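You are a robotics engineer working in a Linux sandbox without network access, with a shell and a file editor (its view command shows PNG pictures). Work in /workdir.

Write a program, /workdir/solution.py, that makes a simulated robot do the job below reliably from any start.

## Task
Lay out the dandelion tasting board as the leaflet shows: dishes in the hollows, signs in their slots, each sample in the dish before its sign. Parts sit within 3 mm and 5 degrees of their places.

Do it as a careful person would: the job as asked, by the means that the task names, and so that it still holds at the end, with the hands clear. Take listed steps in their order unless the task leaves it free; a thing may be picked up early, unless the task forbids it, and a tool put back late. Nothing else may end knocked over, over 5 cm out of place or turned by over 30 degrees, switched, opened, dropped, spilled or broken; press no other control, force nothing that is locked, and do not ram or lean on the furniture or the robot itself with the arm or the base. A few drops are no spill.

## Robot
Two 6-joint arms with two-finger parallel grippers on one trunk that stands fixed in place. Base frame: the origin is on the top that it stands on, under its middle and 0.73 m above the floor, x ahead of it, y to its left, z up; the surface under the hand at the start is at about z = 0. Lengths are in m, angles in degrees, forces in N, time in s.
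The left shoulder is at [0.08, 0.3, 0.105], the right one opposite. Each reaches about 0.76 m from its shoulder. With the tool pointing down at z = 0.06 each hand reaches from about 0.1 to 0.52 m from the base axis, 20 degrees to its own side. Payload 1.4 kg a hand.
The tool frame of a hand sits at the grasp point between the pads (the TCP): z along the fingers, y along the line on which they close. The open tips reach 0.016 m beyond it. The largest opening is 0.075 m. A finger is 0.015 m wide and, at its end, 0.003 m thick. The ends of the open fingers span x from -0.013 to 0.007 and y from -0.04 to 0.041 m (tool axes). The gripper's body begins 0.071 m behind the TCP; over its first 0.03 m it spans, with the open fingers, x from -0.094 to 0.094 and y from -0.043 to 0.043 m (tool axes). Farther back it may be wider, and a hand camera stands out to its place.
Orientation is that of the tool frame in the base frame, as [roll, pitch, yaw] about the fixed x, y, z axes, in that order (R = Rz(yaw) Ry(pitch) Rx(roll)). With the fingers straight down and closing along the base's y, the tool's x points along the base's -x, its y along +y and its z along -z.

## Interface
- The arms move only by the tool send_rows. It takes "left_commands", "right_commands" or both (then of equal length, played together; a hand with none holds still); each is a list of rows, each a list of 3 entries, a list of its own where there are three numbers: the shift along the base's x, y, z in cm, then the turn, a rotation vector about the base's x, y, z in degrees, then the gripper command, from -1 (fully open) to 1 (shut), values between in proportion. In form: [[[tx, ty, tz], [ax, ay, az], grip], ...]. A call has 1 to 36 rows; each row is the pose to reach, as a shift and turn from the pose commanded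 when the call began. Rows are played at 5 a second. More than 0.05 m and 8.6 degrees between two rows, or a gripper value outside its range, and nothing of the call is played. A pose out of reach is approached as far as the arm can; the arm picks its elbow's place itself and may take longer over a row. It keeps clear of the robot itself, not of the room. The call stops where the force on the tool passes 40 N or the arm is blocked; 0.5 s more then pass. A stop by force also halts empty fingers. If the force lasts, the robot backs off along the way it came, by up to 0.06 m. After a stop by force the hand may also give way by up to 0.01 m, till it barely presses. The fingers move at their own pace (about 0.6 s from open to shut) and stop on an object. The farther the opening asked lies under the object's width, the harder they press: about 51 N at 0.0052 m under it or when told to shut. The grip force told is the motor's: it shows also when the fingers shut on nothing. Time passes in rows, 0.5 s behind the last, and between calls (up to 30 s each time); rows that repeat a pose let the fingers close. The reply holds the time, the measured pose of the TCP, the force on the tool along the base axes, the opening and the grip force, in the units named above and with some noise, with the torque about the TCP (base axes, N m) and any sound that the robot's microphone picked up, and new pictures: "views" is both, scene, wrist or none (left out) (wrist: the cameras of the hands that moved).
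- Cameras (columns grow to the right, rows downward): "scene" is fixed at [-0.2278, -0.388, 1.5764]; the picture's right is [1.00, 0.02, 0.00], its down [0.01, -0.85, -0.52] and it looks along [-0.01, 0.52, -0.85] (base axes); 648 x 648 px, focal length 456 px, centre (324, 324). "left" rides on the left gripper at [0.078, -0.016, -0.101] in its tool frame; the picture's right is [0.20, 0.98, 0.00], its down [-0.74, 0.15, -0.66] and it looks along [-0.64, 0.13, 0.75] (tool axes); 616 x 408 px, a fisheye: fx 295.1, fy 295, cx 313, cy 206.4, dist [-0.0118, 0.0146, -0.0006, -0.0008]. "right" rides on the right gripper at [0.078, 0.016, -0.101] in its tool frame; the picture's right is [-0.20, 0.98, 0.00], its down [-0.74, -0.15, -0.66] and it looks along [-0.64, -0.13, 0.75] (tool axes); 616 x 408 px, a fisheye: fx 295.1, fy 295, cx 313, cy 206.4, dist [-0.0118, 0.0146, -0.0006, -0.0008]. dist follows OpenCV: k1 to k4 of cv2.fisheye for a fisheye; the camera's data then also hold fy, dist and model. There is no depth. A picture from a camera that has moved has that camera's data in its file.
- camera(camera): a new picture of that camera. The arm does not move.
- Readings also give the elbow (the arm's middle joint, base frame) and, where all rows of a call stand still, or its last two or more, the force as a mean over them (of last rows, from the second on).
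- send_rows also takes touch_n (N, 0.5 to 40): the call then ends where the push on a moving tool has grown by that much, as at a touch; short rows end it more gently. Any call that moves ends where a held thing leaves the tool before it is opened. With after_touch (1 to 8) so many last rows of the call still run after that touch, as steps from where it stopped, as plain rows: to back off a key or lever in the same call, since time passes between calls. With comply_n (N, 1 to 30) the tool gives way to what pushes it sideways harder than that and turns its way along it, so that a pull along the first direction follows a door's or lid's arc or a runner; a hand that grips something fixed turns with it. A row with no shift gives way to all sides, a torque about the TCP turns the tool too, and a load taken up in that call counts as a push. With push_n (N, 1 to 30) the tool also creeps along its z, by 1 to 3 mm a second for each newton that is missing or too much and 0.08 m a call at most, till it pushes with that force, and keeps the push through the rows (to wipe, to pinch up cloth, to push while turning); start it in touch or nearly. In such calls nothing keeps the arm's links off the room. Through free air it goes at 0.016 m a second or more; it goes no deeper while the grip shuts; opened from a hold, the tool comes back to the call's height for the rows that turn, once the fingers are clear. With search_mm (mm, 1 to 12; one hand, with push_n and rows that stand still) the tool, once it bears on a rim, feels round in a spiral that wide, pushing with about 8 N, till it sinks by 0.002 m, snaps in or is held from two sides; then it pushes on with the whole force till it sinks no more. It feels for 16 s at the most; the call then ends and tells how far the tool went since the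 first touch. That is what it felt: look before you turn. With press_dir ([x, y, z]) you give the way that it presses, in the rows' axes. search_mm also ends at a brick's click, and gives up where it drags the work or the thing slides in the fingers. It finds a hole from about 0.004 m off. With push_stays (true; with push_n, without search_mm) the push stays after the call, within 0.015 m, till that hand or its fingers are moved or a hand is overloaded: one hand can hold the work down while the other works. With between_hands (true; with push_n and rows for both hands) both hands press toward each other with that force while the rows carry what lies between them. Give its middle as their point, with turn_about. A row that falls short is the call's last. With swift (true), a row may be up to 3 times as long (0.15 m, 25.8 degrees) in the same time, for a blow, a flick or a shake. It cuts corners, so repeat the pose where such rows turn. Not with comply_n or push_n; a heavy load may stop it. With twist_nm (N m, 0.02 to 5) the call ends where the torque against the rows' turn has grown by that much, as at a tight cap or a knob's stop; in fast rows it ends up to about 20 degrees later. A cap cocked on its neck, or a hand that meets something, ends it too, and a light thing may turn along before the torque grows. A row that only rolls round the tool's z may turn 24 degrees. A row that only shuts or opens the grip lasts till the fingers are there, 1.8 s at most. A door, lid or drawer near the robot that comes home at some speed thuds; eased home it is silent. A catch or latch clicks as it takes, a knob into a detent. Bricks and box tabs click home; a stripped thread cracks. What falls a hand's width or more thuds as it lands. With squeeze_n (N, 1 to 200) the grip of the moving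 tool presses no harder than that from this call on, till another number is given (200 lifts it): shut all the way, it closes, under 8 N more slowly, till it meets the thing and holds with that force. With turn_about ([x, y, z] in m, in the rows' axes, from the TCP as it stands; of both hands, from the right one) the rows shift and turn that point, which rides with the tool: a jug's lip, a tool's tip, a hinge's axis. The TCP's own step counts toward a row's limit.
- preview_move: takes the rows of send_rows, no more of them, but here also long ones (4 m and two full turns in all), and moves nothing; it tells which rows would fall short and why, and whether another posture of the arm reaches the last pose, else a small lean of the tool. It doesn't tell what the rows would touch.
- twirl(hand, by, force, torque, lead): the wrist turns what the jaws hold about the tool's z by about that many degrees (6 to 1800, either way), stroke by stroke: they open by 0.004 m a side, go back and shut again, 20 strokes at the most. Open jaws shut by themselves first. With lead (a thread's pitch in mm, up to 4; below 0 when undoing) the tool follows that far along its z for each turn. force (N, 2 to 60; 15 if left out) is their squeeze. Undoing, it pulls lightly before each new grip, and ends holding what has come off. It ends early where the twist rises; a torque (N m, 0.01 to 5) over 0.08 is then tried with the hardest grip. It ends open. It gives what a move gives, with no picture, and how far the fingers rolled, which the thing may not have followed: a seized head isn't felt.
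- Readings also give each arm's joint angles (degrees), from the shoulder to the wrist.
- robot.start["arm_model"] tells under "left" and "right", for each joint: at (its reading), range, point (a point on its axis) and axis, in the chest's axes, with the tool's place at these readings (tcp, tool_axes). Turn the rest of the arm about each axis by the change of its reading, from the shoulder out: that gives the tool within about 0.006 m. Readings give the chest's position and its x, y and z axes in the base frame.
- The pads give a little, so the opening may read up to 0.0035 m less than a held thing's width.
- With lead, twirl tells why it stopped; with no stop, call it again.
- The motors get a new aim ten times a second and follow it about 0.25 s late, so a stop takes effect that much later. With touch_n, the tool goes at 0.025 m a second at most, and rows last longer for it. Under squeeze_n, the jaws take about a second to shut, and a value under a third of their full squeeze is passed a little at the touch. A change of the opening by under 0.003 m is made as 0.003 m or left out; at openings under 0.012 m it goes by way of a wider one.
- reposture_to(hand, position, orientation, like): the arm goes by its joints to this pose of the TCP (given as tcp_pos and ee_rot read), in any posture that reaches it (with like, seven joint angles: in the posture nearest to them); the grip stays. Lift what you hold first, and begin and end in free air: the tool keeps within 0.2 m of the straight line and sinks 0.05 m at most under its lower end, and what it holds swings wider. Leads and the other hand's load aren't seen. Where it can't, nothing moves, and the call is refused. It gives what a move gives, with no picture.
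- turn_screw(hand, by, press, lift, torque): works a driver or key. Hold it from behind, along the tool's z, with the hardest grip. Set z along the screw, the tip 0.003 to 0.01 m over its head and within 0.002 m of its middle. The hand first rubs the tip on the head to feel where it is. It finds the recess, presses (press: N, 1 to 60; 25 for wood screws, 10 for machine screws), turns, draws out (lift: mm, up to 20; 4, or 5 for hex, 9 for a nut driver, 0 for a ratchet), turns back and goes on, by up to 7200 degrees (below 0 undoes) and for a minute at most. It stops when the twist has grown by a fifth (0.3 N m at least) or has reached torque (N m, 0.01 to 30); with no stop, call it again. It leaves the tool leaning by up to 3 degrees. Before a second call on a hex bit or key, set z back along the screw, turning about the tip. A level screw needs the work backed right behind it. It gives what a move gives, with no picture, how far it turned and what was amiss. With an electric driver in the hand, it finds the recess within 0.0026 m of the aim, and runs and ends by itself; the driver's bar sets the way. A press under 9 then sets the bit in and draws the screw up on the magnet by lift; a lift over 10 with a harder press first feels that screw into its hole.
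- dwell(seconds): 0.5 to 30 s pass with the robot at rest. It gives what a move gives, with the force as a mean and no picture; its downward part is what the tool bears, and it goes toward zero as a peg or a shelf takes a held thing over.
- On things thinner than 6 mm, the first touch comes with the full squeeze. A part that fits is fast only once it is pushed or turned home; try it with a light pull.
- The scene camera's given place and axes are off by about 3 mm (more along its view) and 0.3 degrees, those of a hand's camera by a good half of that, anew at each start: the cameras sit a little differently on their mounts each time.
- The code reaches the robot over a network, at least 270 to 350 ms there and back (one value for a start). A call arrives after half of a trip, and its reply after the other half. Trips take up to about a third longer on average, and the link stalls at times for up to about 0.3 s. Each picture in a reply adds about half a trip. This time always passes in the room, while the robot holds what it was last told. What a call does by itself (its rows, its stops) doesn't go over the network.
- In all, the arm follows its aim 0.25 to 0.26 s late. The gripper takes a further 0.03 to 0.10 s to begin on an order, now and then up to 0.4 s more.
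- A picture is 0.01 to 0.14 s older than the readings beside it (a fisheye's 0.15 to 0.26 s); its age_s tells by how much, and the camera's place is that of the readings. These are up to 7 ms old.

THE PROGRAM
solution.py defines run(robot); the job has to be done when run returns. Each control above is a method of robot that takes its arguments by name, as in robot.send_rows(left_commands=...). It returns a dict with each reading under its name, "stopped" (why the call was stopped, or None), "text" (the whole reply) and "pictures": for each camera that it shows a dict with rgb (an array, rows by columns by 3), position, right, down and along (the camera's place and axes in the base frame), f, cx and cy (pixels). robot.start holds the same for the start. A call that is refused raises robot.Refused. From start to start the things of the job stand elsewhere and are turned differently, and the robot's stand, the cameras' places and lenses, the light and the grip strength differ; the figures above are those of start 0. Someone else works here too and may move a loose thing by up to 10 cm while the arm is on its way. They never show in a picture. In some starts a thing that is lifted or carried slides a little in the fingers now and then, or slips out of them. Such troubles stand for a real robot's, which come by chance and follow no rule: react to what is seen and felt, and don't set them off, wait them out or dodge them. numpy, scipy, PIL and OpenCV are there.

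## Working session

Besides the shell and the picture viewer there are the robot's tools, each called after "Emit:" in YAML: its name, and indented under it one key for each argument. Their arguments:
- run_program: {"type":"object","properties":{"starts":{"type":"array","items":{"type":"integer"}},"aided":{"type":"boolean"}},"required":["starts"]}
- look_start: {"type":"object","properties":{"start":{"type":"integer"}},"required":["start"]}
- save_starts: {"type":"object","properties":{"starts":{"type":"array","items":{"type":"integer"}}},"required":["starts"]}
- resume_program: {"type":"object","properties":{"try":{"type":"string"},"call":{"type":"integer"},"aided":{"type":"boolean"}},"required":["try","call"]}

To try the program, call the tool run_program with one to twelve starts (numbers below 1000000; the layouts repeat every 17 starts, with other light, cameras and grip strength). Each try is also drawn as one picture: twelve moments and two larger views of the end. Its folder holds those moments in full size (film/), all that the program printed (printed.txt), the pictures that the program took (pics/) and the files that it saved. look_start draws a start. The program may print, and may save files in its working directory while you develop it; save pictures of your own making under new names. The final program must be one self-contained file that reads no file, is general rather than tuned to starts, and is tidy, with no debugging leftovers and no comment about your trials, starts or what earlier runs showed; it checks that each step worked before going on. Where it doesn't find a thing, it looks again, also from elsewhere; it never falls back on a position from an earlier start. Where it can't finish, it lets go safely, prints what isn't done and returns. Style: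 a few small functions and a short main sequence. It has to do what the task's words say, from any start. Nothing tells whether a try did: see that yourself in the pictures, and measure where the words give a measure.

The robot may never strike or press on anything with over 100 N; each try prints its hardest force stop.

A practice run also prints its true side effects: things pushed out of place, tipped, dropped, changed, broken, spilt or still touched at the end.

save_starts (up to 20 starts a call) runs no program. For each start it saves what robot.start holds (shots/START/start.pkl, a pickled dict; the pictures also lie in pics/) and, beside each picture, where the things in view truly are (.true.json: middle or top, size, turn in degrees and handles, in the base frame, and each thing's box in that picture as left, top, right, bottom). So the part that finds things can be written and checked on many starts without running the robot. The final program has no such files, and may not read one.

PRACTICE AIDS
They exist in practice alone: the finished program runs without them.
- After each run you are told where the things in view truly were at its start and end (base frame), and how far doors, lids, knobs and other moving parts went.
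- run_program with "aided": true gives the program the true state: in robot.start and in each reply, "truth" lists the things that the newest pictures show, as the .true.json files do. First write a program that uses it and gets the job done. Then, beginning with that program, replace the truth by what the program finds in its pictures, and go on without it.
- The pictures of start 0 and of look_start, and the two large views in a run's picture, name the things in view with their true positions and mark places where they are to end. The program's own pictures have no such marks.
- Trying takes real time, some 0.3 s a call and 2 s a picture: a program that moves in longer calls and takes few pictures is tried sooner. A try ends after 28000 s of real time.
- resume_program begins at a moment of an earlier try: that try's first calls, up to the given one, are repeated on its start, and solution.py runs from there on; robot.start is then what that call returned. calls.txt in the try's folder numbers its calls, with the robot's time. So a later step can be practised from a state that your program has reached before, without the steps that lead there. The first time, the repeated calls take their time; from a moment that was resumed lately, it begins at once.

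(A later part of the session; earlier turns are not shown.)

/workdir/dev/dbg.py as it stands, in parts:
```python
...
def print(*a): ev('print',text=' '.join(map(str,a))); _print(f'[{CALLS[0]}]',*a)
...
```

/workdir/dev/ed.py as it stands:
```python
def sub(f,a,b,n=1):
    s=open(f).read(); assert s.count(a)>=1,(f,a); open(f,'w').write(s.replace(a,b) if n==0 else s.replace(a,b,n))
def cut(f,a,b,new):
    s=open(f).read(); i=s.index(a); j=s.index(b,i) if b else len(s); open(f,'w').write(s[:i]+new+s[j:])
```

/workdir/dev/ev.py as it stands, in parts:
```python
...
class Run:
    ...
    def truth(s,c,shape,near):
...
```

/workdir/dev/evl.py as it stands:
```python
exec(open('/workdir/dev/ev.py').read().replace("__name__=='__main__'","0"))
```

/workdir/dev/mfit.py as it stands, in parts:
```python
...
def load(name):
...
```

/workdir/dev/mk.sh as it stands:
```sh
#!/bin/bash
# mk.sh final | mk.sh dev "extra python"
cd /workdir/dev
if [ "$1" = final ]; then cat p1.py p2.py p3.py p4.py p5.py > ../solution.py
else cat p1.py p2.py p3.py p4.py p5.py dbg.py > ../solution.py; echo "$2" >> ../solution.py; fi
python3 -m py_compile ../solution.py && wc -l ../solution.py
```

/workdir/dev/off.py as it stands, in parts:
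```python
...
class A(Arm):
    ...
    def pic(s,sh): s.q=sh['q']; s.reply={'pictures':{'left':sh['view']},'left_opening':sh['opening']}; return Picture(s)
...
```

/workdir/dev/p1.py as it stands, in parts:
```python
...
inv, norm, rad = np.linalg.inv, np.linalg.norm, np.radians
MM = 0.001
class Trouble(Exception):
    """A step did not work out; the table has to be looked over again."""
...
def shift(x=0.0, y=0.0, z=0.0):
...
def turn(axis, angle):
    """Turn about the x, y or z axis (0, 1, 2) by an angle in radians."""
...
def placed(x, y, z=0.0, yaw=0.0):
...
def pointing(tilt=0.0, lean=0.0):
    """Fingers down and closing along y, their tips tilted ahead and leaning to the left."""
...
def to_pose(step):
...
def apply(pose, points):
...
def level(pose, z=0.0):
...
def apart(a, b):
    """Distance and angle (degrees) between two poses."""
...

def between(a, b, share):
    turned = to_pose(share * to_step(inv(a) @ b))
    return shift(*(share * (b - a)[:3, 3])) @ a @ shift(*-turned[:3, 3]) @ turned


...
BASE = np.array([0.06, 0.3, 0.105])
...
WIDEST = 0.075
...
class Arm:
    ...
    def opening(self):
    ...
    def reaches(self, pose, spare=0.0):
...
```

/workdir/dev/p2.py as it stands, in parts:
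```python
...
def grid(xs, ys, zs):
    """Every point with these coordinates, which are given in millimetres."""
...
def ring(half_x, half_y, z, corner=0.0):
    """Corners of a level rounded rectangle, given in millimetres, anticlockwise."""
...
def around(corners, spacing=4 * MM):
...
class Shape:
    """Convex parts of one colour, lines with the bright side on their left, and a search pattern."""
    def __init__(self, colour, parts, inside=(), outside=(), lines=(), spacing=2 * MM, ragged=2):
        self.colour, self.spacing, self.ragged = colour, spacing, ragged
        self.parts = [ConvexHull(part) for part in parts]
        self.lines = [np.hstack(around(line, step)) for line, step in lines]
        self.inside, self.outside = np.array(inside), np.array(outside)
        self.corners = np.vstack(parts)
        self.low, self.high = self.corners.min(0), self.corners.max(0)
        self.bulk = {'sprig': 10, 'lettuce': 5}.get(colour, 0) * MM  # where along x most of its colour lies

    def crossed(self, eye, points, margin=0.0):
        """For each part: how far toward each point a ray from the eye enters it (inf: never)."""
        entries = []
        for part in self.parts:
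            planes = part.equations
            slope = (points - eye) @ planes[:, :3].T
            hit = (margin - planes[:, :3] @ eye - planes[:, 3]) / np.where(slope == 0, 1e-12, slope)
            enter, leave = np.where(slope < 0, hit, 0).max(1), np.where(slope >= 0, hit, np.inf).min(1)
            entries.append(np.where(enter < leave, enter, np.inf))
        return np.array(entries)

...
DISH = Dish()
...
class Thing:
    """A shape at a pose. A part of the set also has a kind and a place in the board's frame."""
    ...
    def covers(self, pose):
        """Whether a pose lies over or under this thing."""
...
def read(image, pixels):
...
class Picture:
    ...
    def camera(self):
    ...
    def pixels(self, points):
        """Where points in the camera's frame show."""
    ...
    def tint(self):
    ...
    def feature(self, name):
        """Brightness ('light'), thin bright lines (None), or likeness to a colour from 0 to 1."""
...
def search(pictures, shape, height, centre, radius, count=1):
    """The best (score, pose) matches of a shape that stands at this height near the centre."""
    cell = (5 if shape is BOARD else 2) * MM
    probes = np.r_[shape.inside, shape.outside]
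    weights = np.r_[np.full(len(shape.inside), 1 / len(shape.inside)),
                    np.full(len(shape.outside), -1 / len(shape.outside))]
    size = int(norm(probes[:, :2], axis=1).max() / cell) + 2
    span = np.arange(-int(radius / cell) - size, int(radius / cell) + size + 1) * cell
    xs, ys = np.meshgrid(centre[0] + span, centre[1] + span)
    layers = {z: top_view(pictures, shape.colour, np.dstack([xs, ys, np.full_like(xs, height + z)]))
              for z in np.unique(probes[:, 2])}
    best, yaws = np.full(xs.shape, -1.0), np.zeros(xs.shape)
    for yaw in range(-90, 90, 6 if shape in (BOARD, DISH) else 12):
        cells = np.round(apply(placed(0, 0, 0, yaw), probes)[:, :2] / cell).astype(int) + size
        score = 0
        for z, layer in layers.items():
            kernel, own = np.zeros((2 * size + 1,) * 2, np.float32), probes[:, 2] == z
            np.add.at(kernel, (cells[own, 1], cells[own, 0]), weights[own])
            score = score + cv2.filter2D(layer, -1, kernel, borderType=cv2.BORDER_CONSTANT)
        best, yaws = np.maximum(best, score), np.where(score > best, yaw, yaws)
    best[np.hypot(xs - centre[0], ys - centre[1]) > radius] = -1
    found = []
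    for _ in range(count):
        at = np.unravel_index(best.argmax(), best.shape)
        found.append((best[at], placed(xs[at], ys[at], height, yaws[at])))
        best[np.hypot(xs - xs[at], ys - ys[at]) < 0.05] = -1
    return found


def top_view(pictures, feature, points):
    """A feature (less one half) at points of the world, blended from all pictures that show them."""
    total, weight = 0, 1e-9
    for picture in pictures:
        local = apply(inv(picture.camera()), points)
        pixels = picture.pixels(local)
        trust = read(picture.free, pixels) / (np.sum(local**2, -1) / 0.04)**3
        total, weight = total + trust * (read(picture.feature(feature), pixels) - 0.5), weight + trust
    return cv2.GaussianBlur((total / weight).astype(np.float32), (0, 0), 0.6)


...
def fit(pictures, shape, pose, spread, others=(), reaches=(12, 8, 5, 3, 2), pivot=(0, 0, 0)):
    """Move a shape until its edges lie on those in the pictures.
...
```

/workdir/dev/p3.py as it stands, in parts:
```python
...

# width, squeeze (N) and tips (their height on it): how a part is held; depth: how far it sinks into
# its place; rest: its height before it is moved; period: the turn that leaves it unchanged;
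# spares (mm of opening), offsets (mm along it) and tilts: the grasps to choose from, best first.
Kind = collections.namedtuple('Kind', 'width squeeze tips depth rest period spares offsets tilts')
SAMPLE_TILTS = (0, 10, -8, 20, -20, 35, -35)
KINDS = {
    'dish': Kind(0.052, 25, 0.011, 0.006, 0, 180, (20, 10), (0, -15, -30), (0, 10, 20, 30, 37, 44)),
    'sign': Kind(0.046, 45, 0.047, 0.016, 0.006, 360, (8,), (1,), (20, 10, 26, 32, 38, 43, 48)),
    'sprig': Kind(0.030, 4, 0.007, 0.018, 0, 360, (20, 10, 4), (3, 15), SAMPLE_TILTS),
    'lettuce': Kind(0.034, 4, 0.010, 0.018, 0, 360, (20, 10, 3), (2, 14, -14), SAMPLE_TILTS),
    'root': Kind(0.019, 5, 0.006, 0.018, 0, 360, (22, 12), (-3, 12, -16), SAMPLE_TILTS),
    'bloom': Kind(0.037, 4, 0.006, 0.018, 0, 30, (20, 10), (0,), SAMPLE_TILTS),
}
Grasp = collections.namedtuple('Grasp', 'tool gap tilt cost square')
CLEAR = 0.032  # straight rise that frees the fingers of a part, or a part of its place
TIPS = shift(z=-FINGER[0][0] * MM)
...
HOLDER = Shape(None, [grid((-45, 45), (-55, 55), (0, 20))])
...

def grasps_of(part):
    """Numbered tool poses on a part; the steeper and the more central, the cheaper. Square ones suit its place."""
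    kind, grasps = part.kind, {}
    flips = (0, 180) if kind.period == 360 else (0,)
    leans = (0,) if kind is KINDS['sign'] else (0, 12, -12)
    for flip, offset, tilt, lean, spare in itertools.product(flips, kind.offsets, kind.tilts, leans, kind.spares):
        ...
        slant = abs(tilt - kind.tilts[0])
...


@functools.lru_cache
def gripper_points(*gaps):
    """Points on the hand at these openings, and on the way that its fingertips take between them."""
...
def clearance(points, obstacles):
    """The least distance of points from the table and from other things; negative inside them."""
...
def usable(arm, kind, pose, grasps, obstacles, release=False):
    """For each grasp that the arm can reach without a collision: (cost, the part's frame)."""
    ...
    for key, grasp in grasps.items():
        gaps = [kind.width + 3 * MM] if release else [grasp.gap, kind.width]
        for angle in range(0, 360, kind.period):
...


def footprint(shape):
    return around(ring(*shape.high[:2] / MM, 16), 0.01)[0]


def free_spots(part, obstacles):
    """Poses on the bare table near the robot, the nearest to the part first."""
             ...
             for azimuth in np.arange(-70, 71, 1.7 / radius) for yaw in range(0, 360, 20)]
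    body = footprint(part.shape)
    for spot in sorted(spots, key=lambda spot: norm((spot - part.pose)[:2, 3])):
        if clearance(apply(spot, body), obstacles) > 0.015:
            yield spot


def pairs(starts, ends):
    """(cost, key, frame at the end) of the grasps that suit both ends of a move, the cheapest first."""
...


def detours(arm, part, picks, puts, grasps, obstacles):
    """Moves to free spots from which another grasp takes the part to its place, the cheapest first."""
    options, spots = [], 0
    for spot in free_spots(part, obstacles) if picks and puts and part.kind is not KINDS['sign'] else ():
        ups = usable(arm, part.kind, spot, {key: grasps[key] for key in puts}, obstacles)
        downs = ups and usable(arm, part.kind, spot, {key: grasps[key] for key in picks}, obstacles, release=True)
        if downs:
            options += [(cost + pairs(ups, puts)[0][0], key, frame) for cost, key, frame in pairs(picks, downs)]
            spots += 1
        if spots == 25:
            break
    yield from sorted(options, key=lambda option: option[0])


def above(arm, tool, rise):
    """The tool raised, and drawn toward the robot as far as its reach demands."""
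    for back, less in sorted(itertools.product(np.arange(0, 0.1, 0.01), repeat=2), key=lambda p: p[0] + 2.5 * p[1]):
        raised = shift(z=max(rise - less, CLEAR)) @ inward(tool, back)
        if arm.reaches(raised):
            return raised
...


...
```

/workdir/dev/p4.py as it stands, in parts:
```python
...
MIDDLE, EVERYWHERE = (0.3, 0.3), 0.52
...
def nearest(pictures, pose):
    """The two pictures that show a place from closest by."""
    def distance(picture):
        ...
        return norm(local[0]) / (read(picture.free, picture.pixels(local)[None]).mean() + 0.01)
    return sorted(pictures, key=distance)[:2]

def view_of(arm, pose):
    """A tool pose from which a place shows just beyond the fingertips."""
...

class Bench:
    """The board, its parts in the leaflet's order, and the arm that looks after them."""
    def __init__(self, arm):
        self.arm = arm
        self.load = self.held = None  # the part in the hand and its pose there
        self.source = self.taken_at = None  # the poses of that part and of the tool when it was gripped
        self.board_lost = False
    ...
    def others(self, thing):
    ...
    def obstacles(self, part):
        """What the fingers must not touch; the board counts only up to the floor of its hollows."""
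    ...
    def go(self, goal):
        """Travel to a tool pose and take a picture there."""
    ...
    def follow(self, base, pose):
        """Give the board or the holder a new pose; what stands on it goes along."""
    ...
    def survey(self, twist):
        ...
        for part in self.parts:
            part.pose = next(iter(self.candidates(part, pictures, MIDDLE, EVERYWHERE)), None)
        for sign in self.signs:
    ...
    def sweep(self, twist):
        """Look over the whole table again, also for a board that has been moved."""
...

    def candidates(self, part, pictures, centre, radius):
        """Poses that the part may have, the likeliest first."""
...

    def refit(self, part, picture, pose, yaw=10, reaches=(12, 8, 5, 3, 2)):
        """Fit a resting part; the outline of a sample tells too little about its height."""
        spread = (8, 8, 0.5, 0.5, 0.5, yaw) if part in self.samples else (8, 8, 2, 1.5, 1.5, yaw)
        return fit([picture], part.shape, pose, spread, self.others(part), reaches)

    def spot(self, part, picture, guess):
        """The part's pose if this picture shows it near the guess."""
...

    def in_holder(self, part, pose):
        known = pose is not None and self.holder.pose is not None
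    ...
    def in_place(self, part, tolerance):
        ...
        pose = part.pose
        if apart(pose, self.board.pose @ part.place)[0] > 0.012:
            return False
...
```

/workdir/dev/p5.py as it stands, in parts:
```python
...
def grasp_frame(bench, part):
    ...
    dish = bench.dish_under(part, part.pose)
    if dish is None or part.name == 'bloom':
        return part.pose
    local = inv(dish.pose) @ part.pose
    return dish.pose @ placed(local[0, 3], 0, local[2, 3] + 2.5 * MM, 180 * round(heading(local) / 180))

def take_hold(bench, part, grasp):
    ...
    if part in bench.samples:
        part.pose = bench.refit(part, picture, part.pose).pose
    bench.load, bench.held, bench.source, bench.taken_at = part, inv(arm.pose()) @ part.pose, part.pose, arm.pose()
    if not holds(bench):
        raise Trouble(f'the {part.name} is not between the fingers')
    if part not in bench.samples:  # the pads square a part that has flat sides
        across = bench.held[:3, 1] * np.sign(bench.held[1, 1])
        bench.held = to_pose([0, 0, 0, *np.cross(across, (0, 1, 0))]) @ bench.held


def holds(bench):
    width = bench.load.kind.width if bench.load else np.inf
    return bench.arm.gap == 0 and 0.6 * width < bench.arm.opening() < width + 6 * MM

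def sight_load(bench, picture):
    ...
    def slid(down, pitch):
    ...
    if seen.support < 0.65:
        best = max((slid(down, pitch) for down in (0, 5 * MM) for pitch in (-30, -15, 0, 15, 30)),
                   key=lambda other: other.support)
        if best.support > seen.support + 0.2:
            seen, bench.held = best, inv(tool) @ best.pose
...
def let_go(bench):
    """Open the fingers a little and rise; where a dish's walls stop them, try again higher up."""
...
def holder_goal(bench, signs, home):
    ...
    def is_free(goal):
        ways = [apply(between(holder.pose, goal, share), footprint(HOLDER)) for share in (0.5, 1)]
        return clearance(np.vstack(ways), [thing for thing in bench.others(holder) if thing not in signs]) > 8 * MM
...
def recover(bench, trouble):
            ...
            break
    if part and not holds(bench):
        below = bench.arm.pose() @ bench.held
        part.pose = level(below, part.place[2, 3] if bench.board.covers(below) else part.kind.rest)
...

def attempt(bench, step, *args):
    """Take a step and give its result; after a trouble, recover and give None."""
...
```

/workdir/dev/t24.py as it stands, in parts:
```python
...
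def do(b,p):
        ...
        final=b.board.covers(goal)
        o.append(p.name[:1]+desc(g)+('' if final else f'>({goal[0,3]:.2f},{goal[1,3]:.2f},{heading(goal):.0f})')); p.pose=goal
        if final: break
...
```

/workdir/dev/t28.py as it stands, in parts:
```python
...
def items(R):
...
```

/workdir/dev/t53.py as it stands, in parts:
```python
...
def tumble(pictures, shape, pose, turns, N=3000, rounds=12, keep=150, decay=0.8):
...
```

```bash
cd /workdir/dev; mkdir -p old21; cp p?.py dbg.py old21/; cat > /tmp/e.py <<'E'
from ed import *
# ---- p2: tumble
sub('p2.py','''def top_view(pictures''','''def tumble(pictures, shape, pose, turns):
    """Shake a shape about a rough pose, by so many degrees at first, until it covers its colour in all pictures."""
    probes, weights = shape.probes()
    spread, random, best = np.r_[[0.012] * 3, rad(turns)], np.random.default_rng(0), np.zeros((1, 6))
    centre = pose @ shift(*shape.middle)
    for scale in 0.8**np.arange(12):
        trials = random.choice(best, 3000) + scale * spread * random.normal(size=(3000, 6))
        points = (probes - shape.middle) @ Rotation.from_rotvec(-trials[:, 3:]).as_matrix() + trials[:, None, :3]
        score = sum(read(picture.free * (picture.feature(shape.colour) - 0.5),
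                         picture.pixels(apply(inv(picture.camera()) @ centre, points))) for picture in pictures)
        best = trials[np.argsort(-score @ weights)[:150]]
    return centre @ to_pose(best[0]) @ shift(*-shape.middle)


def top_view(pictures''')
sub('p2.py','''    probes = np.r_[shape.inside, shape.outside]
    weights = np.r_[np.full(len(shape.inside), 1 / len(shape.inside)),
                    np.full(len(shape.outside), -1 / len(shape.outside))]
''','''    probes, weights = shape.probes()
''')
sub('p2.py','''        self.low, self.high = self.corners.min(0), self.corners.max(0)
''','''        self.low, self.high = self.corners.min(0), self.corners.max(0)
        self.middle = np.mean(inside if len(inside) else self.corners, axis=0)
''')
sub('p2.py','''    def crossed(self, eye''','''    def probes(self):
        """Points of the search pattern, and their weights."""
        inside, outside = len(self.inside), len(self.outside)
        return np.r_[self.inside, self.outside], np.r_[[1 / inside] * inside, [-1 / outside] * outside]

    def crossed(self, eye''')
# ---- p3
cut('p3.py','# width, squeeze (N)','Grasp = collections','''# width, squeeze (N) and tips (their height on it): how a part is held; depth: how far it sinks into
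# its place; rest: its height before it is moved; period: the turn that leaves it unchanged;
# spares (mm of opening), offsets (mm along it) and tilts: the grasps to choose from, best first;
# topple: how far a fall may turn it about its axes.
Kind = collections.namedtuple('Kind', 'width squeeze tips depth rest period spares offsets tilts topple')
SAMPLE_TILTS = (0, 10, -8, 20, -20, 35, -35)
KINDS = {
    'dish': Kind(0.052, 25, 0.011, 0.006, 0, 180, (20, 10), (0, -15, -30), (0, 10, 20, 30, 37, 44), (15, 12, 8)),
    'sign': Kind(0.046, 45, 0.047, 0.016, 0.006, 180, (8,), (1,), (20, 10, 26, 32, 38, 43, 48), (70, 70, 70)),
    'sprig': Kind(0.030, 4, 0.007, 0.018, 0, 360, (20, 10, 4), (3, 15), SAMPLE_TILTS, (1, 12, 8)),
    'lettuce': Kind(0.034, 4, 0.010, 0.018, 0, 360, (20, 10, 3), (2, 14, -14), SAMPLE_TILTS, (1, 12, 8)),
    'root': Kind(0.019, 5, 0.006, 0.018, 0, 360, (22, 12), (-3, 12, -16), SAMPLE_TILTS, (1, 12, 8)),
    'bloom': Kind(0.037, 4, 0.006, 0.018, 0, 30, (20, 10), (0,), SAMPLE_TILTS, (12, 12, 1)),
}
''')
sub('p3.py','''def grasps_of(part):
    """Numbered tool poses on a part; the steeper and the more central, the cheaper. Square ones suit its place."""
    kind, grasps = part.kind, {}
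''','''def fallen_sign(part):
    return part.kind is KINDS['sign'] and part.pose[2, 2] < 0.9


def askew(part, pose):
    """Whether a part with this pose lies otherwise than level at one of its usual heights."""
    return pose[2, 2] < 0.993 or min(abs(pose[2, 3] - z) for z in (part.kind.rest, part.place[2, 3])) > 6 * MM


def grasps_of(part):
    """Numbered tool poses on a part; the steeper and the more central, the cheaper. Square ones suit its place."""
    kind, grasps = part.kind, {}
    for tilt in (50, 56, 44, 90, -90, 125, -125, -50) if fallen_sign(part) else ():
        deep = np.sign(tilt) * (2.5 - 7 * abs(np.cos(rad(tilt)))) * MM  # the tips end at the face that it lies on
        tool = shift(deep, 0, 0.058) @ pointing(tilt) @ TIPS
        grasps[len(grasps)] = Grasp(tool, 0.06, tilt, 9 * part.tried.count(tilt), 0 < tilt < 60)
''')
sub('p3.py','''def footprint(shape):
    return around(ring(*shape.high[:2] / MM, 16), 0.01)[0]
''','''def footprint(corners):
    return around(ring(*corners.max(0)[:2] / MM, 16), 0.01)[0]
''')
sub('p3.py','''    body = footprint(part.shape)
''','''    lying = shift(-0.032, 0, 0.003) @ turn(1, np.pi / 2) if fallen_sign(part) else np.eye(4)
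    body = footprint(apply(lying, part.shape.corners))
''')
sub('p3.py','            yield spot\n','            yield spot @ lying\n')
sub('p3.py','''    for spot in free_spots(part, obstacles) if picks and puts and part.kind is not KINDS['sign'] else ():
''','''    can_lie = part.kind is not KINDS['sign'] or fallen_sign(part)
    for spot in free_spots(part, obstacles) if picks and puts and can_lie else ():
''')
sub('p5.py','footprint(HOLDER)','footprint(HOLDER.corners)')
# ---- p4
sub('p4.py','''    """The two pictures that show a place from closest by."""''','''    """The pictures in the order of how closely they show a place."""''')
sub('p4.py','sorted(pictures, key=distance)[:2]','sorted(pictures, key=distance)')
cut('p4.py','    def candidates(self','    def refit(self','''    def rough_poses(self, part, pictures, pattern, height, centre, radius):
        """Matches of a search pattern, apart from those that are taken by a twin of the part."""
        twins = [t.pose for t in self.others(part) if t.shape is part.shape]
        return [(score, pose) for score, pose in search(pictures, pattern, height, centre, radius, 6)
                if score > (0.17 if pattern is DISH else 0.45)
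                and all(norm((pose - twin)[:2, 3]) > 0.035 for twin in twins)]

    def level_fits(self, part, pictures, centre=MIDDLE, radius=EVERYWHERE):
        """Fits of a part that rests level on the table or on the board, the likeliest first."""
        def level_fit(picture, pose):
            return either_way(part, picture, pose,
                              lambda start: self.refit(part, picture, start, 10, (16, 12, 8, 5, 3, 2)))

        rated = []
        for height, on_board in ((part.kind.rest, False), (part.place[2, 3], True)):
            if not on_board or norm(self.board.pose[:2, 3] - centre) < radius + 0.19:
                for score, pose in self.rough_poses(part, pictures, part.shape, height, centre, radius):
                    if self.board.covers(pose) == on_board:
                        seen = best_of(level_fit(picture, pose) for picture in nearest(pictures, pose)[:2])
                        rated.append((score + seen.support, seen))
        return [seen for _, seen in sorted(rated, key=lambda r: -r[0]) if seen.support > 0.6]

    def askew_fits(self, part, pictures):
        """Fits of a part that has fallen over or lies on an edge, the likeliest first."""
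        shape, topple, fits = part.shape, part.kind.topple, []
        patch = Shape(shape.colour, [shape.corners], ring(4, 4, 50), ring(45, 45, 50, 44))
        pattern = patch if part in self.signs else shape
        for _, pose in self.rough_poses(part, pictures, pattern, 0.025 - shape.middle[2], MIDDLE, EVERYWHERE)[:3]:
            views = nearest(pictures, pose)[:3]
            fits.append(either_way(part, views[0], pose, lambda start: fit(
                views, shape, tumble(views, shape, start, topple), (8, 8, 8, *np.minimum(topple, 15)),
                self.others(part), (12, 12, 8, 8, 5, 3, 2), shape.middle)))
        fits.sort(key=lambda seen: -seen.support)
        return [seen for seen in fits if seen.support > 0.6 and askew(part, seen.pose)]

''')
sub('p4.py','''class Bench:''','''def best_of(fits):
    return max(fits, key=lambda seen: seen.support)


def either_way(part, picture, pose, fit_from):
    """Fit a part from a rough pose; a long sample is tried both ways round and is greener at its tip."""
    def rating(seen):
        ends = apply(inv(picture.camera()) @ seen.pose, grid((-35, -32, 32, 35), [0], [11]))
        blue = read(picture.tint(), picture.pixels(ends)[None])[0, :, 1]
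        return seen.support + 0.5 * (blue[:2].mean() - blue[2:].mean())

    ways = range(0, part.kind.period, 180)
    return max((fit_from(pose @ turn(2, rad(way)) @ shift(-part.shape.bulk)) for way in ways), key=rating)


class Bench:''')
sub('p4.py','next(iter(self.candidates(part, pictures, MIDDLE, EVERYWHERE)), None)','next((seen.pose for seen in self.level_fits(part, pictures)), None)')
cut('p4.py','    def spot(self','    def in_holder','''    def spot(self, part, picture, guess, least):
        """The part's pose if this picture shows it near the guess, with at least this support."""
        seen = self.refit(part, picture, guess)
        fits = [seen] if seen.support > least else self.level_fits(part, [picture], guess[:2, 3], 0.07)
        return next((seen.pose for seen in fits if seen.support > least), None)

    def find(self, part):
        """Look for a part where it was last seen, else all over the table. Gives the picture."""
        if self.board_lost:
            self.sweep(0)
        before = part.pose
        guesses = [] if before is None else [before]
        for least, twist in ((0.8, 0), (0.62, 12), (0.62, None)):
            for guess in guesses[:4]:
                self.arm.gap = WIDEST
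                picture = self.go(view_of(self.arm, guess @ shift(z=part.shape.middle[2])))
                pose = self.spot(part, picture, guess, least)
                if pose is not None:
                    if self.in_holder(part, before) and not askew(part, pose):
                        self.follow(self.holder, level(pose @ inv(before) @ self.holder.pose))
                    part.pose = pose
                    return picture
            part.pose = None
            if twist is not None:
                pictures = self.sweep(twist)
                guesses = [seen.pose for seen in self.askew_fits(part, pictures) + self.level_fits(part, pictures)]
        raise Trouble(f'the {part.name} is not to be seen')

''')
sub('p4.py','''        if apart(pose, self.board.pose @ part.place)[0] > 0.012:''','''        if apart(pose, self.board.pose @ part.place)[0] > 0.012 or askew(part, pose):''')
# ---- p5
sub('p5.py','''    if dish is None or part.name == 'bloom':
        return part.pose
    local = inv(dish.pose) @ part.pose
''','''    local = inv(dish.pose) @ part.pose if dish else None
    if dish is None or part.name == 'bloom' or abs(local[0, 0]) < 0.9:
        return part.pose
''')
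sub('p5.py','''    best = max((slid(down, pitch) for down in (0, 5 * MM) for pitch in (-30, -15, 0, 15, 30)),
                   key=lambda other: other.support)
''','''    best = best_of(slid(down, pitch) for down in (0, 5 * MM) for pitch in (-30, -15, 0, 15, 30))
''')
cut('p5.py','''    if part and not holds(bench):
        below''','def attempt','''    lost = part and not holds(bench)
    with contextlib.suppress(Trouble):
        let_go(bench)
    if lost:
        part.pose = None


''')
sub('p5.py','''        part.pose = bench.refit(part, picture, part.pose).pose
''','''        part.pose = fit([picture], part.shape, part.pose, (1.5, 8, 0.5, 0.5, 0.5, 10), bench.others(part)).pose
''')
E
PYTHONPATH=. python3 /tmp/e.py; ./mk.sh dev ""; cat ev.py | head -70
```

```text
1451 ../solution.py
exec(open('/workdir/dev/off.py').read())
SHP={'board':BOARD,'dish':DISH,'fingers':FINGERS,**{k+' sign':v for k,v in SIGNS.items()},**SAMPLES}
TN={'tasting board':'board','tasting dish':'dish','root sign':'root sign','flower sign':'bloom sign','leaf sign':'sprig sign','lettuce sign':'lettuce sign','lettuce heart':'lettuce','root stick':'root','dandelion leaf sprig':'sprig','dandelion bloom':'bloom'}
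class Run:
    def __init__(s,name):
        name=sorted(glob.glob(f'/workdir/runs/{name}*'),key=len)[0]; s.name=name
        s.D=pickle.load(open(name+'/ev.pkl','rb')); s.ev=s.D['ev']; s.a=A(s.D['state']); s.pics={e['call']:e for e in s.ev if e['kind']=='pic'}
    def file(s,c):
        F=sorted((f for f in glob.glob(s.name+'/pics/*_left.png')),key=lambda f:int(os.path.basename(f).split('_')[0]))[1:]; L=[e['call'] for e in s.ev if e['kind']=='call' and e.get('pic')] or list(s.pics); return F[L.index(c)]
    def pic(s,c):
        e=s.pics[c]; p=s.a.pic(dict(q=e['q'],opening=e['opening'],view={**e['view'],'rgb':cv2.imdecode(e['view']['rgb'],1) if e['view']['rgb'] is not None else cv2.imread(s.file(c))[:,:,::-1].copy()})); p.id=c; return p
    def truth(s,c,shape,near):
        T=[t for t in s.pics[c]['truth'] or () if TN.get(t['name'])==shape]
        return min(T,key=lambda t:norm(np.array(t['centre'][:2])-near[:2,3]),default=None)
    def log(s,lo=0,hi=9999,fits=True,calls=False):
        for e in s.ev:
            if not lo<=e['call']<=hi: continue
            k=e['kind']
            if k=='lay': print(e['call'],'LAY',e['name'])
            if k=='print': print(e['call'],'PRINT',e['text'])
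            if k=='reach': print(e['call'],'  settle',e.get('who'),e['miss']*1000,'goal',e['goal'][:3,3]*1000,'tilt %.0f'%np.degrees(np.arccos(-e['goal'][2,2])))
            if k=='call' and (calls or e['reply']['stopped'] or 'heard' in e['reply']['text'] or 'grip' in e['who']):
                r=e['reply']; print(e['call'],'   call',e['n'],'/'.join(e['who'][-4:-1]),np.array(r['left_tcp_pos'])*1000,'F',r['left_wrist_force'],'op',r['left_opening'],r['left_grip_force'],r['stopped'] or '')
            if k=='fit' and e['who'] not in ('<listcomp>','<genexpr>','mount_error','sightings') and e['pic']==e['call'] and fits:
                t=s.truth(e['pic'],e['shape'],e['pose']); x=''
                if t:
                    c=apply(e['pose'],(0,0,SHP[e['shape']].high[2]/2)); x='err %s %.1f tilt %s/%.1f'%((c-t['centre'])*1000,(heading(e['pose'])-t['yaw']-(0 if e['shape'] in SAMPLES else 90)+90)%180-90,t.get('tilt'),np.degrees(np.arccos(min(1,e['pose'][2,2]))))
                print(e['call'],'  fit',e['who'],e['shape'],'s%.2f n%d'%(e['support'],e['count']),'moved',err(e['start'],e['pose']).round(1),x)
    def show(s,calls,sc=1,crop=None,n=3):
        ims=[]
        for c in calls:
            p=s.pic(c); F=[e for e in s.ev if e['kind']=='fit' and e['pic']==c and e['shape']!='fingers']
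            im=overlay(p,[(SHP[e['shape']],e['pose'],(255,0,255) if e['shape']!='board' else (0,255,255)) for e in F],sc,None)
            if crop: x,y,w,h=[int(v*sc) for v in crop]; im=im[y:y+h,x:x+w].copy()
            cv2.putText(im,str(c),(3,14),0,.5,(255,255,0),1); ims.append(im)
        sheet(ims,n)
if __name__=='__main__' and len(sys.argv)>1:
    R=Run(sys.argv[1]); R.log(*[int(v) for v in sys.argv[2:]])
```

```bash
cd /workdir/dev; sed -i "s/o.append(p.name\[:1\]+desc(g)+/o.append(p.name[:1]+('FLIP' if p in b.signs and (apart(fr,p.pose)[1]>9 or apart(goal,b.board.pose@p.place)[1]>9) else '')+desc(g)+/" t24.py; time python3 t24.py
```

```text
0 d0c0 d0c0 d10c10 d20c30 l20c0 r20c0 b32c12 s20c0 s-8c8 l0c0 r0c0 b0c0 2s
1 d0c0 d0c0 d0c0 d30c35>(0.38,0.55,38) d0c0 r20c0 l20c0 s20c0 b20c0 s-0c0>(0.25,0.35,95) s0c0 l0c0 r0c0 b0c0 6s
2 d0c0 d0c0 d0c0 d0c0 DRAW roo26c6 l20c0 r20c0 b32c12 s26c6 s0c0 l0c0 r0c0 b0c0 2s
3 d0c0 d0c0 d10c10 d20c25 r20c0 l20c0 b20c0 s20c0 s0c4 l0c0 r0c0 b0c0 2s
4 d0c0 d0c0 d20c20 d37c37>(0.30,0.63,54) d0c0 r20c0 l20c0 s20c0 b20c0 s0c0 l0c0 r0c0 b0c0 3s
5 d0c0 d0c0 d0c5 d0L12c36>(0.32,0.62,50) d0c0 l20c0 r20c0 b20c0 s20c0 s8c8>(0.17,0.43,130) s0c0 l0c0 r0c0 b0c0 5s
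6 d0c0 d0c0 d10c10 d20c20 r20c0 l20c0 s20c0 b20c0 s0c0 l0c4 r0c0 b0c0 2s
7 d0c0 d0c0 d0c5 d20c20 l20c0 r20c0 b26c6 s20c0 s0c0 l0c0 r-0c0>(0.22,0.18,44) r0c0 b0c0 4s
8 d0c0 d0c0 d0c0 d0c0 DRAW roo26c6 r20c0 l26c6 s32c12 b38c18 s-35c35>(0.17,0.17,-90) s0c0 l0c0 r-0c0>(0.20,0.08,43) r0c0 b0c0 6s
9 d0c0 d0c0 d10c10 d20c20 DRAW roo20c0 l20c0 r20c0 b26c6 s20c0 s-0c0>(0.23,0.41,-68) s0c0 r0c0 b0c0 3s
10 d0c0 d0c0 d10c10 d30c35>(0.32,0.62,50) d0c0 r20c0 l20c0 s20c0 b20c0 s0c0 l0c0 r0c0 b0c0 3s
11 d0c0 d10c10 d20c20 d44c44>(0.32,0.62,50) d0c0 l20c0 r20c0 b26c6 s20c0 s-0c0>(0.23,0.45,121) s0c0 l0c0 r0c0 b0c0 6s
12 d0c0 d0c0 d0c0 d10c10 DRAW roo48c28 r26c6 l38c18 b48c28 s38c18 s0c0 l0c0 r-0c0>(0.20,0.16,35) r0c0 b0c0 4s
13 d0c0 d0c0 d10c10 d30c35>(0.36,0.57,42) d0c0 l20c0 r20c0 b20c0 s20c0 s-0c0>(0.27,0.45,115) s0c0 l0c0 r0c0 b0c0 6s
14 d0c0 d0c5 d0c0 d20c30 l20c0 r20c0 b20c0 s20c0 s-8c12 r0c0 b0c0 1s
15 d0c0 d0c0 d20c20 d37c42>(0.32,0.62,50) d0c0 l20c0 r20c0 s20c0 b26c6 s0c0 l0c0 r0c0 b0c0 3s
16 d0c0 d0c0 d10c15 d30c30>(0.36,0.57,42) d0c0 r20c0 l20c0 b20c0 s20c0 s0c0 r0c0 b0c0 3s
real	1m2.411s
user	1m1.344s
sys	0m0.125s
```

```bash
cd /workdir/dev; cat off.py; cat > t55.py <<'E'
exec(open('/workdir/dev/evl.py').read())
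def sweeps(R):
    who={e['call']:e['who'] for e in R.ev if e['kind']=='call'}; S=[]; prev=False
    for c in R.pics:
        s='sweep' in who[c] or c<=12
        if s and (not prev or len(S[-1])==12): S.append([])
        if s: S[-1].append(c)
        prev=s
    return S
def bench_at(R,call):
    st=[e['state'] for e in R.ev if e['kind']=='lay' and (e['call']<=call or call<20)]; st=st[-1] if call>=20 else st[0]
    R.a.allows=lambda *k:True; b=Bench(R.a); b.board.pose=st['board']; b.holder.pose=st['holder']
    for p,q in zip(b.parts,st['parts']): p.pose=q
    return b
def show(R,s,b,part,name):
    P=[R.pic(c) for c in s]; t0=time.time(); keep=part.pose; part.pose=None
    A_=b.askew_fits(part,P); t1=time.time(); L_=b.level_fits(part,P); part.pose=keep; o=[]
    for tag,fs in (('A',A_),('L',L_)):
        for f in fs[:2]:
            t=[t for t in (R.truth(c,name,f.pose) for c in s) if t]; t=min(t,key=lambda t:norm(np.array(t['centre'][:2])-f.pose[:2,3]))
            o.append(f"{tag} s{f.support:.2f} {((apply(f.pose,(0,0,part.shape.high[2]/2))-t['centre'])*1000).round().astype(int)} t{np.degrees(np.arccos(min(1,f.pose[2,2]))):.0f}/{t['tilt']}")
    print(R.name[-3:],s[0],name,'%.0fs'%(t1-t0),' | '.join(o)); return A_,L_
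if __name__=='__main__':
  for n,name,after in (('021_start149','lettuce sign',190),('021_start136','sprig sign',248),('021_start139','bloom sign',183),('021_start139','bloom sign',370),('021_start143','sprig sign',211),('021_start149','root',404),('021_start139','lettuce',306)):
    R=Run(n)
    for s in [s for s in sweeps(R) if s[0]>=after][:2]:
        b=bench_at(R,s[0]); part=[p for p in b.parts if p.name==name][0]; A_,_=show(R,s,b,part,name)
        if A_:
            part.pose=A_[0].pose; t0=time.time()
            import t24h; print('     ',t24h.do(b,part,globals()),'%.0fs'%(time.time()-t0))
E
cat > t24h.py <<'E'
import numpy as np
def do(b,p,G):
    o=[]
    for k in range(3):
        try: g,fr,goal=G['plan'](b.arm,p,G['grasp_frame'](b,p),b.board.pose@p.place,b.obstacles(p))
        except G['Trouble'] as e: o.append('FAIL'); break
        final=b.board.covers(goal)
        o.append(f'{g.tilt}'+('' if final else f'>({goal[0,3]:.2f},{goal[1,3]:.2f},{np.degrees(np.arctan2(goal[1,2],goal[0,2])):.0f})')); p.pose=goal
        if final: break
    return o
E
time python3 t55.py
```

```text
import pickle,glob,time,sys,os
os.chdir('/workdir/dev')
for f in ('p1.py','p2.py','p3.py','p4.py','p5.py'):
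    if os.path.exists(f): exec(compile(open(f).read(),f,'exec'))
np.set_printoptions(precision=2,suppress=True,linewidth=200)
class A(Arm):
    def __init__(s,D,cal=True): s.first_joints=D['first']; s.given_mount=D['mount']; s.set_errors(D['errors'] if cal else np.zeros(18))
    def true_joints(s): return s.q
    def pic(s,sh): s.q=sh['q']; s.reply={'pictures':{'left':sh['view']},'left_opening':sh['opening']}; return Picture(s)
def true_things(D):
    out=[]
    for t in D['truth']:
        n=t['name']; c=t['centre']
        sh={'tasting board':BOARD,'tasting dish':DISH,'root sign':SIGNS['root'],'flower sign':SIGNS['bloom'],'leaf sign':SIGNS['sprig'],'lettuce sign':SIGNS['lettuce'],'lettuce heart':SAMPLES['lettuce'],'root stick':SAMPLES['root'],'dandelion leaf sprig':SAMPLES['sprig'],'dandelion bloom':SAMPLES['bloom']}.get(n)
        if sh: out.append(Thing(n,sh,placed(c[0],c[1],t['foot_top_z'][0],t['yaw']+(0 if sh in SAMPLES.values() else 90))))
    return out
def err(a,b):
    s=to_step(inv(a)@b); return np.r_[s[:3]*1000,np.degrees(s[3:])]
def overlay(pic,items,sc=2,crop=None,mask=False):
    im=pic.view['rgb'].copy()
    if mask: im[pic.free==0]//=2
    im=cv2.resize(im,None,fx=sc,fy=sc,interpolation=cv2.INTER_CUBIC); cam=pic.camera(); U=[]
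    for sh,T,col in items:
        P=np.vstack([m[:,:3] for m,_ in sh.marks(apply(inv(T),cam[:3,3]))])
        u=(pic.pixels(apply(inv(cam)@T,P))+.5)*sc-.5; U.append(u)
        for p in u: cv2.circle(im,tuple(int(v) for v in p.round()),1,col,-1)
    if crop:
        c=(U[0].min(0)+U[0].max(0))/2; return cv2.getRectSubPix(im,crop,tuple(float(v) for v in c))
    return im
def sheet(ims,n,name='m.png'):
    ims=list(ims)+[np.zeros_like(ims[0])]*(-len(ims)%n)
    cv2.imwrite(name,np.vstack([np.hstack(ims[k:k+n]) for k in range(0,len(ims),n)])[:,:,::-1])
def sets(): return [(p[2:-4],pickle.load(open(p,'rb'))) for p in sorted(glob.glob('ds*.pkl'))]
149 191 lettuce sign 1s A s0.86 [-2  0 -1] t87/90
      ['FAIL'] 0s
149 203 lettuce sign 1s A s0.88 [-2  0  0] t87/90
      ['FAIL'] 0s
136 250 sprig sign 1s A s0.83 [ 4 -1 -1] t86/90
      ['FAIL'] 0s
136 262 sprig sign 1s A s0.81 [ 3 -1  0] t85/90
      ['FAIL'] 0s
139 185 bloom sign 2s A s0.96 [ 1 -1 -1] t132/132
      ['FAIL'] 0s
139 197 bloom sign 2s A s0.98 [ 1 -1 -1] t133/132
      ['FAIL'] 0s
139 383 bloom sign 1s A s0.87 [ 1 -2 -1] t96/97
      ['FAIL'] 0s
139 395 bloom sign 1s A s0.90 [ 1 -2 -1] t96/97
      ['FAIL'] 0s
143 212 sprig sign 1s A s0.87 [ 1  1 -2] t90/90
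      ['FAIL'] 0s
143 224 sprig sign 1s A s0.90 [ 1  0 -2] t89/90
      ['FAIL'] 0s
149 414 root 2s A s0.94 [-2  0 -1] t15/15 | L s0.72 [ -1   7 -11] t0/15
      ['0'] 0s
149 473 root 2s A s0.93 [-1  0  0] t15/15 | L s0.75 [  0   7 -10] t0/15
      ['0'] 0s
139 309 lettuce 2s L s0.71 [ 9  2 -3] t0/46
139 322 lettuce 4s A s0.75 [-24 -85 -17] t33/46 | L s0.82 [ 9  3 -3] t0/46
      ['FAIL'] 0s
real	1m29.087s
user	1m22.703s
sys	0m3.541s
```

```bash
cd /workdir/dev; cat > t56.py <<'E'
exec(open('/workdir/dev/t55.py').read().split("if __name__=='__main__':\n  for n,name")[0])
out=[]
for n,name,after in (('021_start149','lettuce sign',190),('021_start136','sprig sign',248),('021_start139','bloom sign',183),('021_start139','bloom sign',370),('021_start143','sprig sign',211)):
    R=Run(n); s=[s for s in sweeps(R) if s[0]>=after][0]
    b=bench_at(R,s[0]); part=[p for p in b.parts if p.name==name][0]; A_,_=show(R,s,b,part,name); part.pose=A_[0].pose
    out.append((n,s[0],name,part.pose))
    print(part.pose)
    for tag,pose,gaps in (('pick',part.pose,(0.06,0.046)),('put',b.board.pose@part.place,(0.049,))):
        o=[]
        for k,g in list(grasps_of(part).items())[:8]:
            for a in (0,180):
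                tool=pose@turn(2,rad(a))@g.tool
                if b.arm.reaches(tool,2):
                    pts=apply(tool,gripper_points(*gaps)); worst=min(b.obstacles(part),key=lambda t:clearance(pts+[0,0,1],[Thing('',t.shape,shift(z=1)@t.pose)]))
                    o.append(f"{g.tilt}/{a}: z{pts[:,2].min()*1000:.1f} {clearance(pts,b.obstacles(part))*1000:.1f} {worst.name[:10]} {b.arm.reaches(shift(z=CLEAR)@tool,2)}")
        print('  ',tag,o)
pickle.dump(out,open('fallen.pkl','wb'))
E
python3 t56.py
```

```text
149 191 lettuce sign 1s A s0.86 [-2  0 -1] t87/90
[[ 0.04  0.11 -0.99  0.25]
 [-0.12  0.99  0.1   0.13]
 [ 0.99  0.11  0.05  0.  ]
 [ 0.    0.    0.    1.  ]]
   pick ['50/180: z-2.3 -2.3 bloom True', '56/180: z-2.3 -2.3 bloom True', '44/180: z-2.3 -2.3 bloom True', '-90/0: z-3.0 -3.0 bloom True', '-125/0: z-2.9 -2.9 bloom False', '-50/0: z-1.7 -1.7 bloom True']
   put ['50/0: z62.2 20.2 dish for t True', '56/0: z45.6 8.8 dish for t True', '44/0: z63.8 21.8 dish for t True']
136 250 sprig sign 1s A s0.83 [ 4 -1 -1] t86/90
[[ 0.08 -0.08 -0.99  0.51]
 [-0.05  0.99 -0.09  0.12]
 [ 1.    0.06  0.08 -0.  ]
 [ 0.    0.    0.    1.  ]]
   pick ['-50/0: z0.9 -6.7 holder True']
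   put ['50/0: z62.2 20.2 dish for t True', '56/0: z45.6 7.0 dish for t True', '44/0: z63.8 21.8 dish for t True']
139 185 bloom sign 2s A s0.96 [ 1 -1 -1] t132/132
[[-0.96 -0.21 -0.17  0.42]
 [-0.27  0.64  0.72  0.14]
 [-0.04  0.74 -0.67  0.06]
 [ 0.    0.    0.    1.  ]]
   pick ['-125/0: z-26.4 -26.4 holder True']
   put ['50/0: z62.2 20.2 dish for t True', '56/0: z45.6 7.6 dish for t True', '44/0: z63.8 21.8 dish for t True']
139 383 bloom sign 1s A s0.87 [ 1 -2 -1] t96/97
[[ 0.92  0.03 -0.39  0.43]
 [ 0.39 -0.1   0.91  0.12]
 [-0.01 -0.99 -0.1   0.03]
 [ 0.    0.    0.    1.  ]]
   pick []
   put ['50/0: z62.2 20.2 dish for t True', '56/0: z45.6 7.5 dish for t True', '44/0: z63.8 21.8 dish for t True']
143 212 sprig sign 1s A s0.87 [ 1  1 -2] t90/90
[[ 0.47  0.88  0.    0.44]
 [ 0.   -0.    1.    0.34]
 [ 0.88 -0.47 -0.    0.04]
 [ 0.    0.    0.    1.  ]]
   pick []
   put ['50/0: z62.2 20.2 dish for t True', '56/0: z45.6 8.5 dish for t True', '44/0: z63.8 21.8 dish for t True']
```

```bash
cd /workdir/dev; cat > /tmp/e.py <<'E'
from ed import *
sub('p1.py','''def between(a, b, share):''','''def squared(pose, axis, pivot=(0, 0, 0)):
    """The pose turned a little about a pivot, so that the nearest of its own axes lies along this axis."""
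    own = np.argmax(np.abs(pose[axis, :3]))
    turned = to_pose([0, 0, 0, *np.cross(pose[:3, own] * np.sign(pose[axis, own]), np.eye(3)[axis])])
    return shift(*pivot) @ turned @ inv(shift(*pivot)) @ pose


def between(a, b, share):''')
sub('p3.py',"'tool gap tilt cost square'","'tool width gap tilt cost square'")
cut('p3.py','def grasps_of(part):','@functools.lru_cache\ndef gripper','''def flattened(part, pose):
    """A sign that seems to lie nearly flat does lie flat, and no lower than on the table."""
    if part.kind is not KINDS['sign'] or abs(pose[2, 0]) < 0.98:
        return pose
    middle = apply(pose, part.shape.middle)
    return shift(z=max(3 * MM - middle[2], 0)) @ squared(pose, 2, middle)


def usual_grasps(kind):
    """The steeper and the more central a grasp, the cheaper it is. Square ones suit the part's place."""
    flips = (0, 180) if kind.period == 360 else (0,)
    leans = (0,) if kind is KINDS['sign'] else (0, 12, -12)
    for flip, offset, tilt, lean, spare in itertools.product(flips, kind.offsets, kind.tilts, leans, kind.spares):
        tool = placed(0, 0, kind.tips, flip) @ shift(offset * MM) @ pointing(tilt, lean) @ TIPS
        slant = abs(tilt - kind.tilts[0])
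        cost = slant + abs(offset - kind.offsets[0]) / 3 + 3 * abs(lean) + kind.spares[0] - spare
        yield Grasp(tool, kind.width, kind.width + spare * MM, tilt, cost, lean == 0 and slant < 29)


def rescue_grasps(kind):
    """Grasps on a fallen sign from all round: by its side edges, down to its far face, and by its faces."""
    for tilt in range(-175, 180, 15):
        deep = np.sign(tilt) * (2.5 - 7 * abs(np.cos(rad(tilt)))) * MM
        tool = shift(deep, 0, 0.058 if abs(tilt) < 90 else 0.048) @ pointing(tilt) @ TIPS
        yield Grasp(tool, kind.width, kind.width + 14 * MM, tilt, 0, tilt == 50)
        yield Grasp(placed(0, 0, 0.051, 90) @ pointing(tilt) @ TIPS, 6 * MM, 22 * MM, tilt, 10, False)


def grasps_of(part):
    """The numbered grasps on a part, dearer where they have not worked before."""
    grasps = rescue_grasps(part.kind) if fallen_sign(part) else usual_grasps(part.kind)
    return {key: g._replace(cost=g.cost + 9 * part.tried.count(g.tilt)) for key, g in enumerate(grasps)}


''')
sub('p3.py','[kind.width + 3 * MM] if release else [grasp.gap, kind.width]','[grasp.width + 3 * MM] if release else [grasp.gap, grasp.width]')
cut('p3.py','def free_spots','def pairs','''def attitudes(part):
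    """Ways to set a part on the table. A fallen sign is laid flat, or let go at a slant so that it ends flat."""
    if part.kind is not KINDS['sign']:
        return [np.eye(4)]
    slants = [turn(0, rad(roll)) @ turn(1, rad(pitch)) @ shift(z=-0.032)
              for roll, pitch in ((0, 90), (0, 50), (0, 130), (55, 90), (-55, 90))]
    return [shift(z=-apply(slant, part.shape.corners)[:, 2].min()) @ slant for slant in slants]


def free_spots(part, obstacles):
    """Poses on the bare table near the robot, the nearest to the part first."""
    spots = [placed(*BASE[:2], 0, azimuth) @ placed(radius, 0, 0, yaw) for radius in np.arange(0.17, 0.42, 0.03)
             for azimuth in np.arange(-70, 71, 1.7 / radius) for yaw in range(0, 360, 20)]
    body = footprint(apply(attitudes(part)[0], part.shape.corners))
    for spot in sorted(spots, key=lambda spot: norm((spot - part.pose)[:2, 3])):
        if clearance(apply(spot, body), obstacles) > 0.015:
            yield spot


''')
cut('p3.py','def detours','def above','''def detours(arm, part, picks, puts, grasps, obstacles):
    """Moves to free spots from which another grasp takes the part to its place, the cheapest first."""
    if not picks or not puts or part.kind is KINDS['sign'] and not fallen_sign(part):
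        return
    firsts, seconds = ({key: grasps[key] for key in keys} for keys in (picks, puts))
    options, spots, rests = [], 0, attitudes(part)
    for spot in free_spots(part, obstacles):
        ups = usable(arm, part.kind, spot @ rests[0], seconds, obstacles)
        tries = (usable(arm, part.kind, spot @ rest, firsts, obstacles, release=True) for rest in rests)
        downs = ups and next(filter(None, tries), None)
        if downs:
            options += [(cost + pairs(ups, puts)[0][0], key, frame) for cost, key, frame in pairs(picks, downs)]
            spots += 1
        if spots == 25:
            break
    yield from sorted(options, key=lambda option: option[0])


''')
sub('p4.py','''        return fit([picture], part.shape, pose, spread, self.others(part), reaches)
''','''        seen = fit([picture], part.shape, pose, spread, self.others(part), reaches)
        return seen._replace(pose=flattened(part, seen.pose))
''')
sub('p4.py','''        self.load = self.held = None  # the part in the hand and its pose there
''','''        self.load = self.grasp = self.held = None  # the part in the hand, the grasp on it and its pose there
''')
sub('p5.py','''    bench.load, bench.held, bench.source, bench.taken_at = part, inv(arm.pose()) @ part.pose, part.pose, arm.pose()
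''','''    bench.load, bench.grasp, bench.held = part, grasp, inv(arm.pose()) @ part.pose
    bench.source, bench.taken_at = part.pose, arm.pose()
''')
cut('p5.py','    if part not in bench.samples:  # the pads','def holds','''    if part not in bench.samples:
        bench.held = squared(bench.held, 1)  # the pads square a part that has flat sides


''')
sub('p5.py','''    width = bench.load.kind.width if bench.load else np.inf
    return bench.arm.gap == 0 and 0.6 * width < bench.arm.opening() < width + 6 * MM''','''    width = bench.grasp.width if bench.load else np.inf
    return bench.arm.gap == 0 and 0.6 * width - 2 * MM < bench.arm.opening() < width + 6 * MM''')
E
PYTHONPATH=. python3 /tmp/e.py; ./mk.sh dev ""; cat > t56.py <<'E'
exec(open('/workdir/dev/t55.py').read().split("if __name__=='__main__':\n  for n,name")[0])
import t24h
for n,c,name,pose in pickle.load(open('fallen.pkl','rb')):
    R=Run(n); b=bench_at(R,c); part=[p for p in b.parts if p.name==name][0]; part.pose=flattened(part,pose); t0=time.time()
    G=grasps_of(part); print(n,name,[(G[k].tilt,round(G[k].width*1000),round(v[0])) for k,v in usable(b.arm,part.kind,part.pose,G,b.obstacles(part)).items()])
    print('    ',t24h.do(b,part,globals()),'%.0fs'%(time.time()-t0))
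E
sed -i 's/p.pose=goal$/p.pose=goal if final or "sign" not in p.name else G["level"](goal@G["turn"](1,-np.pi\/2)@G["shift"](0.032))@G["attitudes"](p)[0]/' t24h.py; python3 t56.py
```

```text
1486 ../solution.py
021_start149 lettuce sign [(-115, 46, 29), (-100, 46, 29), (-85, 46, 29), (-70, 46, 27), (-55, 46, 26), (-40, 46, 35), (50, 46, 33), (65, 46, 34)]
     ['50'] 0s
021_start136 sprig sign []
     ['FAIL'] 0s
021_start139 bloom sign [(-130, 6, 40), (-115, 6, 14), (-100, 6, 18), (95, 6, 54)]
     ['-115>(0.24,0.15,-148)', '50'] 1s
021_start139 bloom sign [(-100, 6, 13), (-85, 6, 13), (-70, 6, 13)]
     ['-100>(0.30,0.15,-157)', '50'] 1s
021_start143 sprig sign [(-70, 6, 57), (110, 6, 54)]
     ['110>(0.23,0.45,128)', '50'] 1s
```

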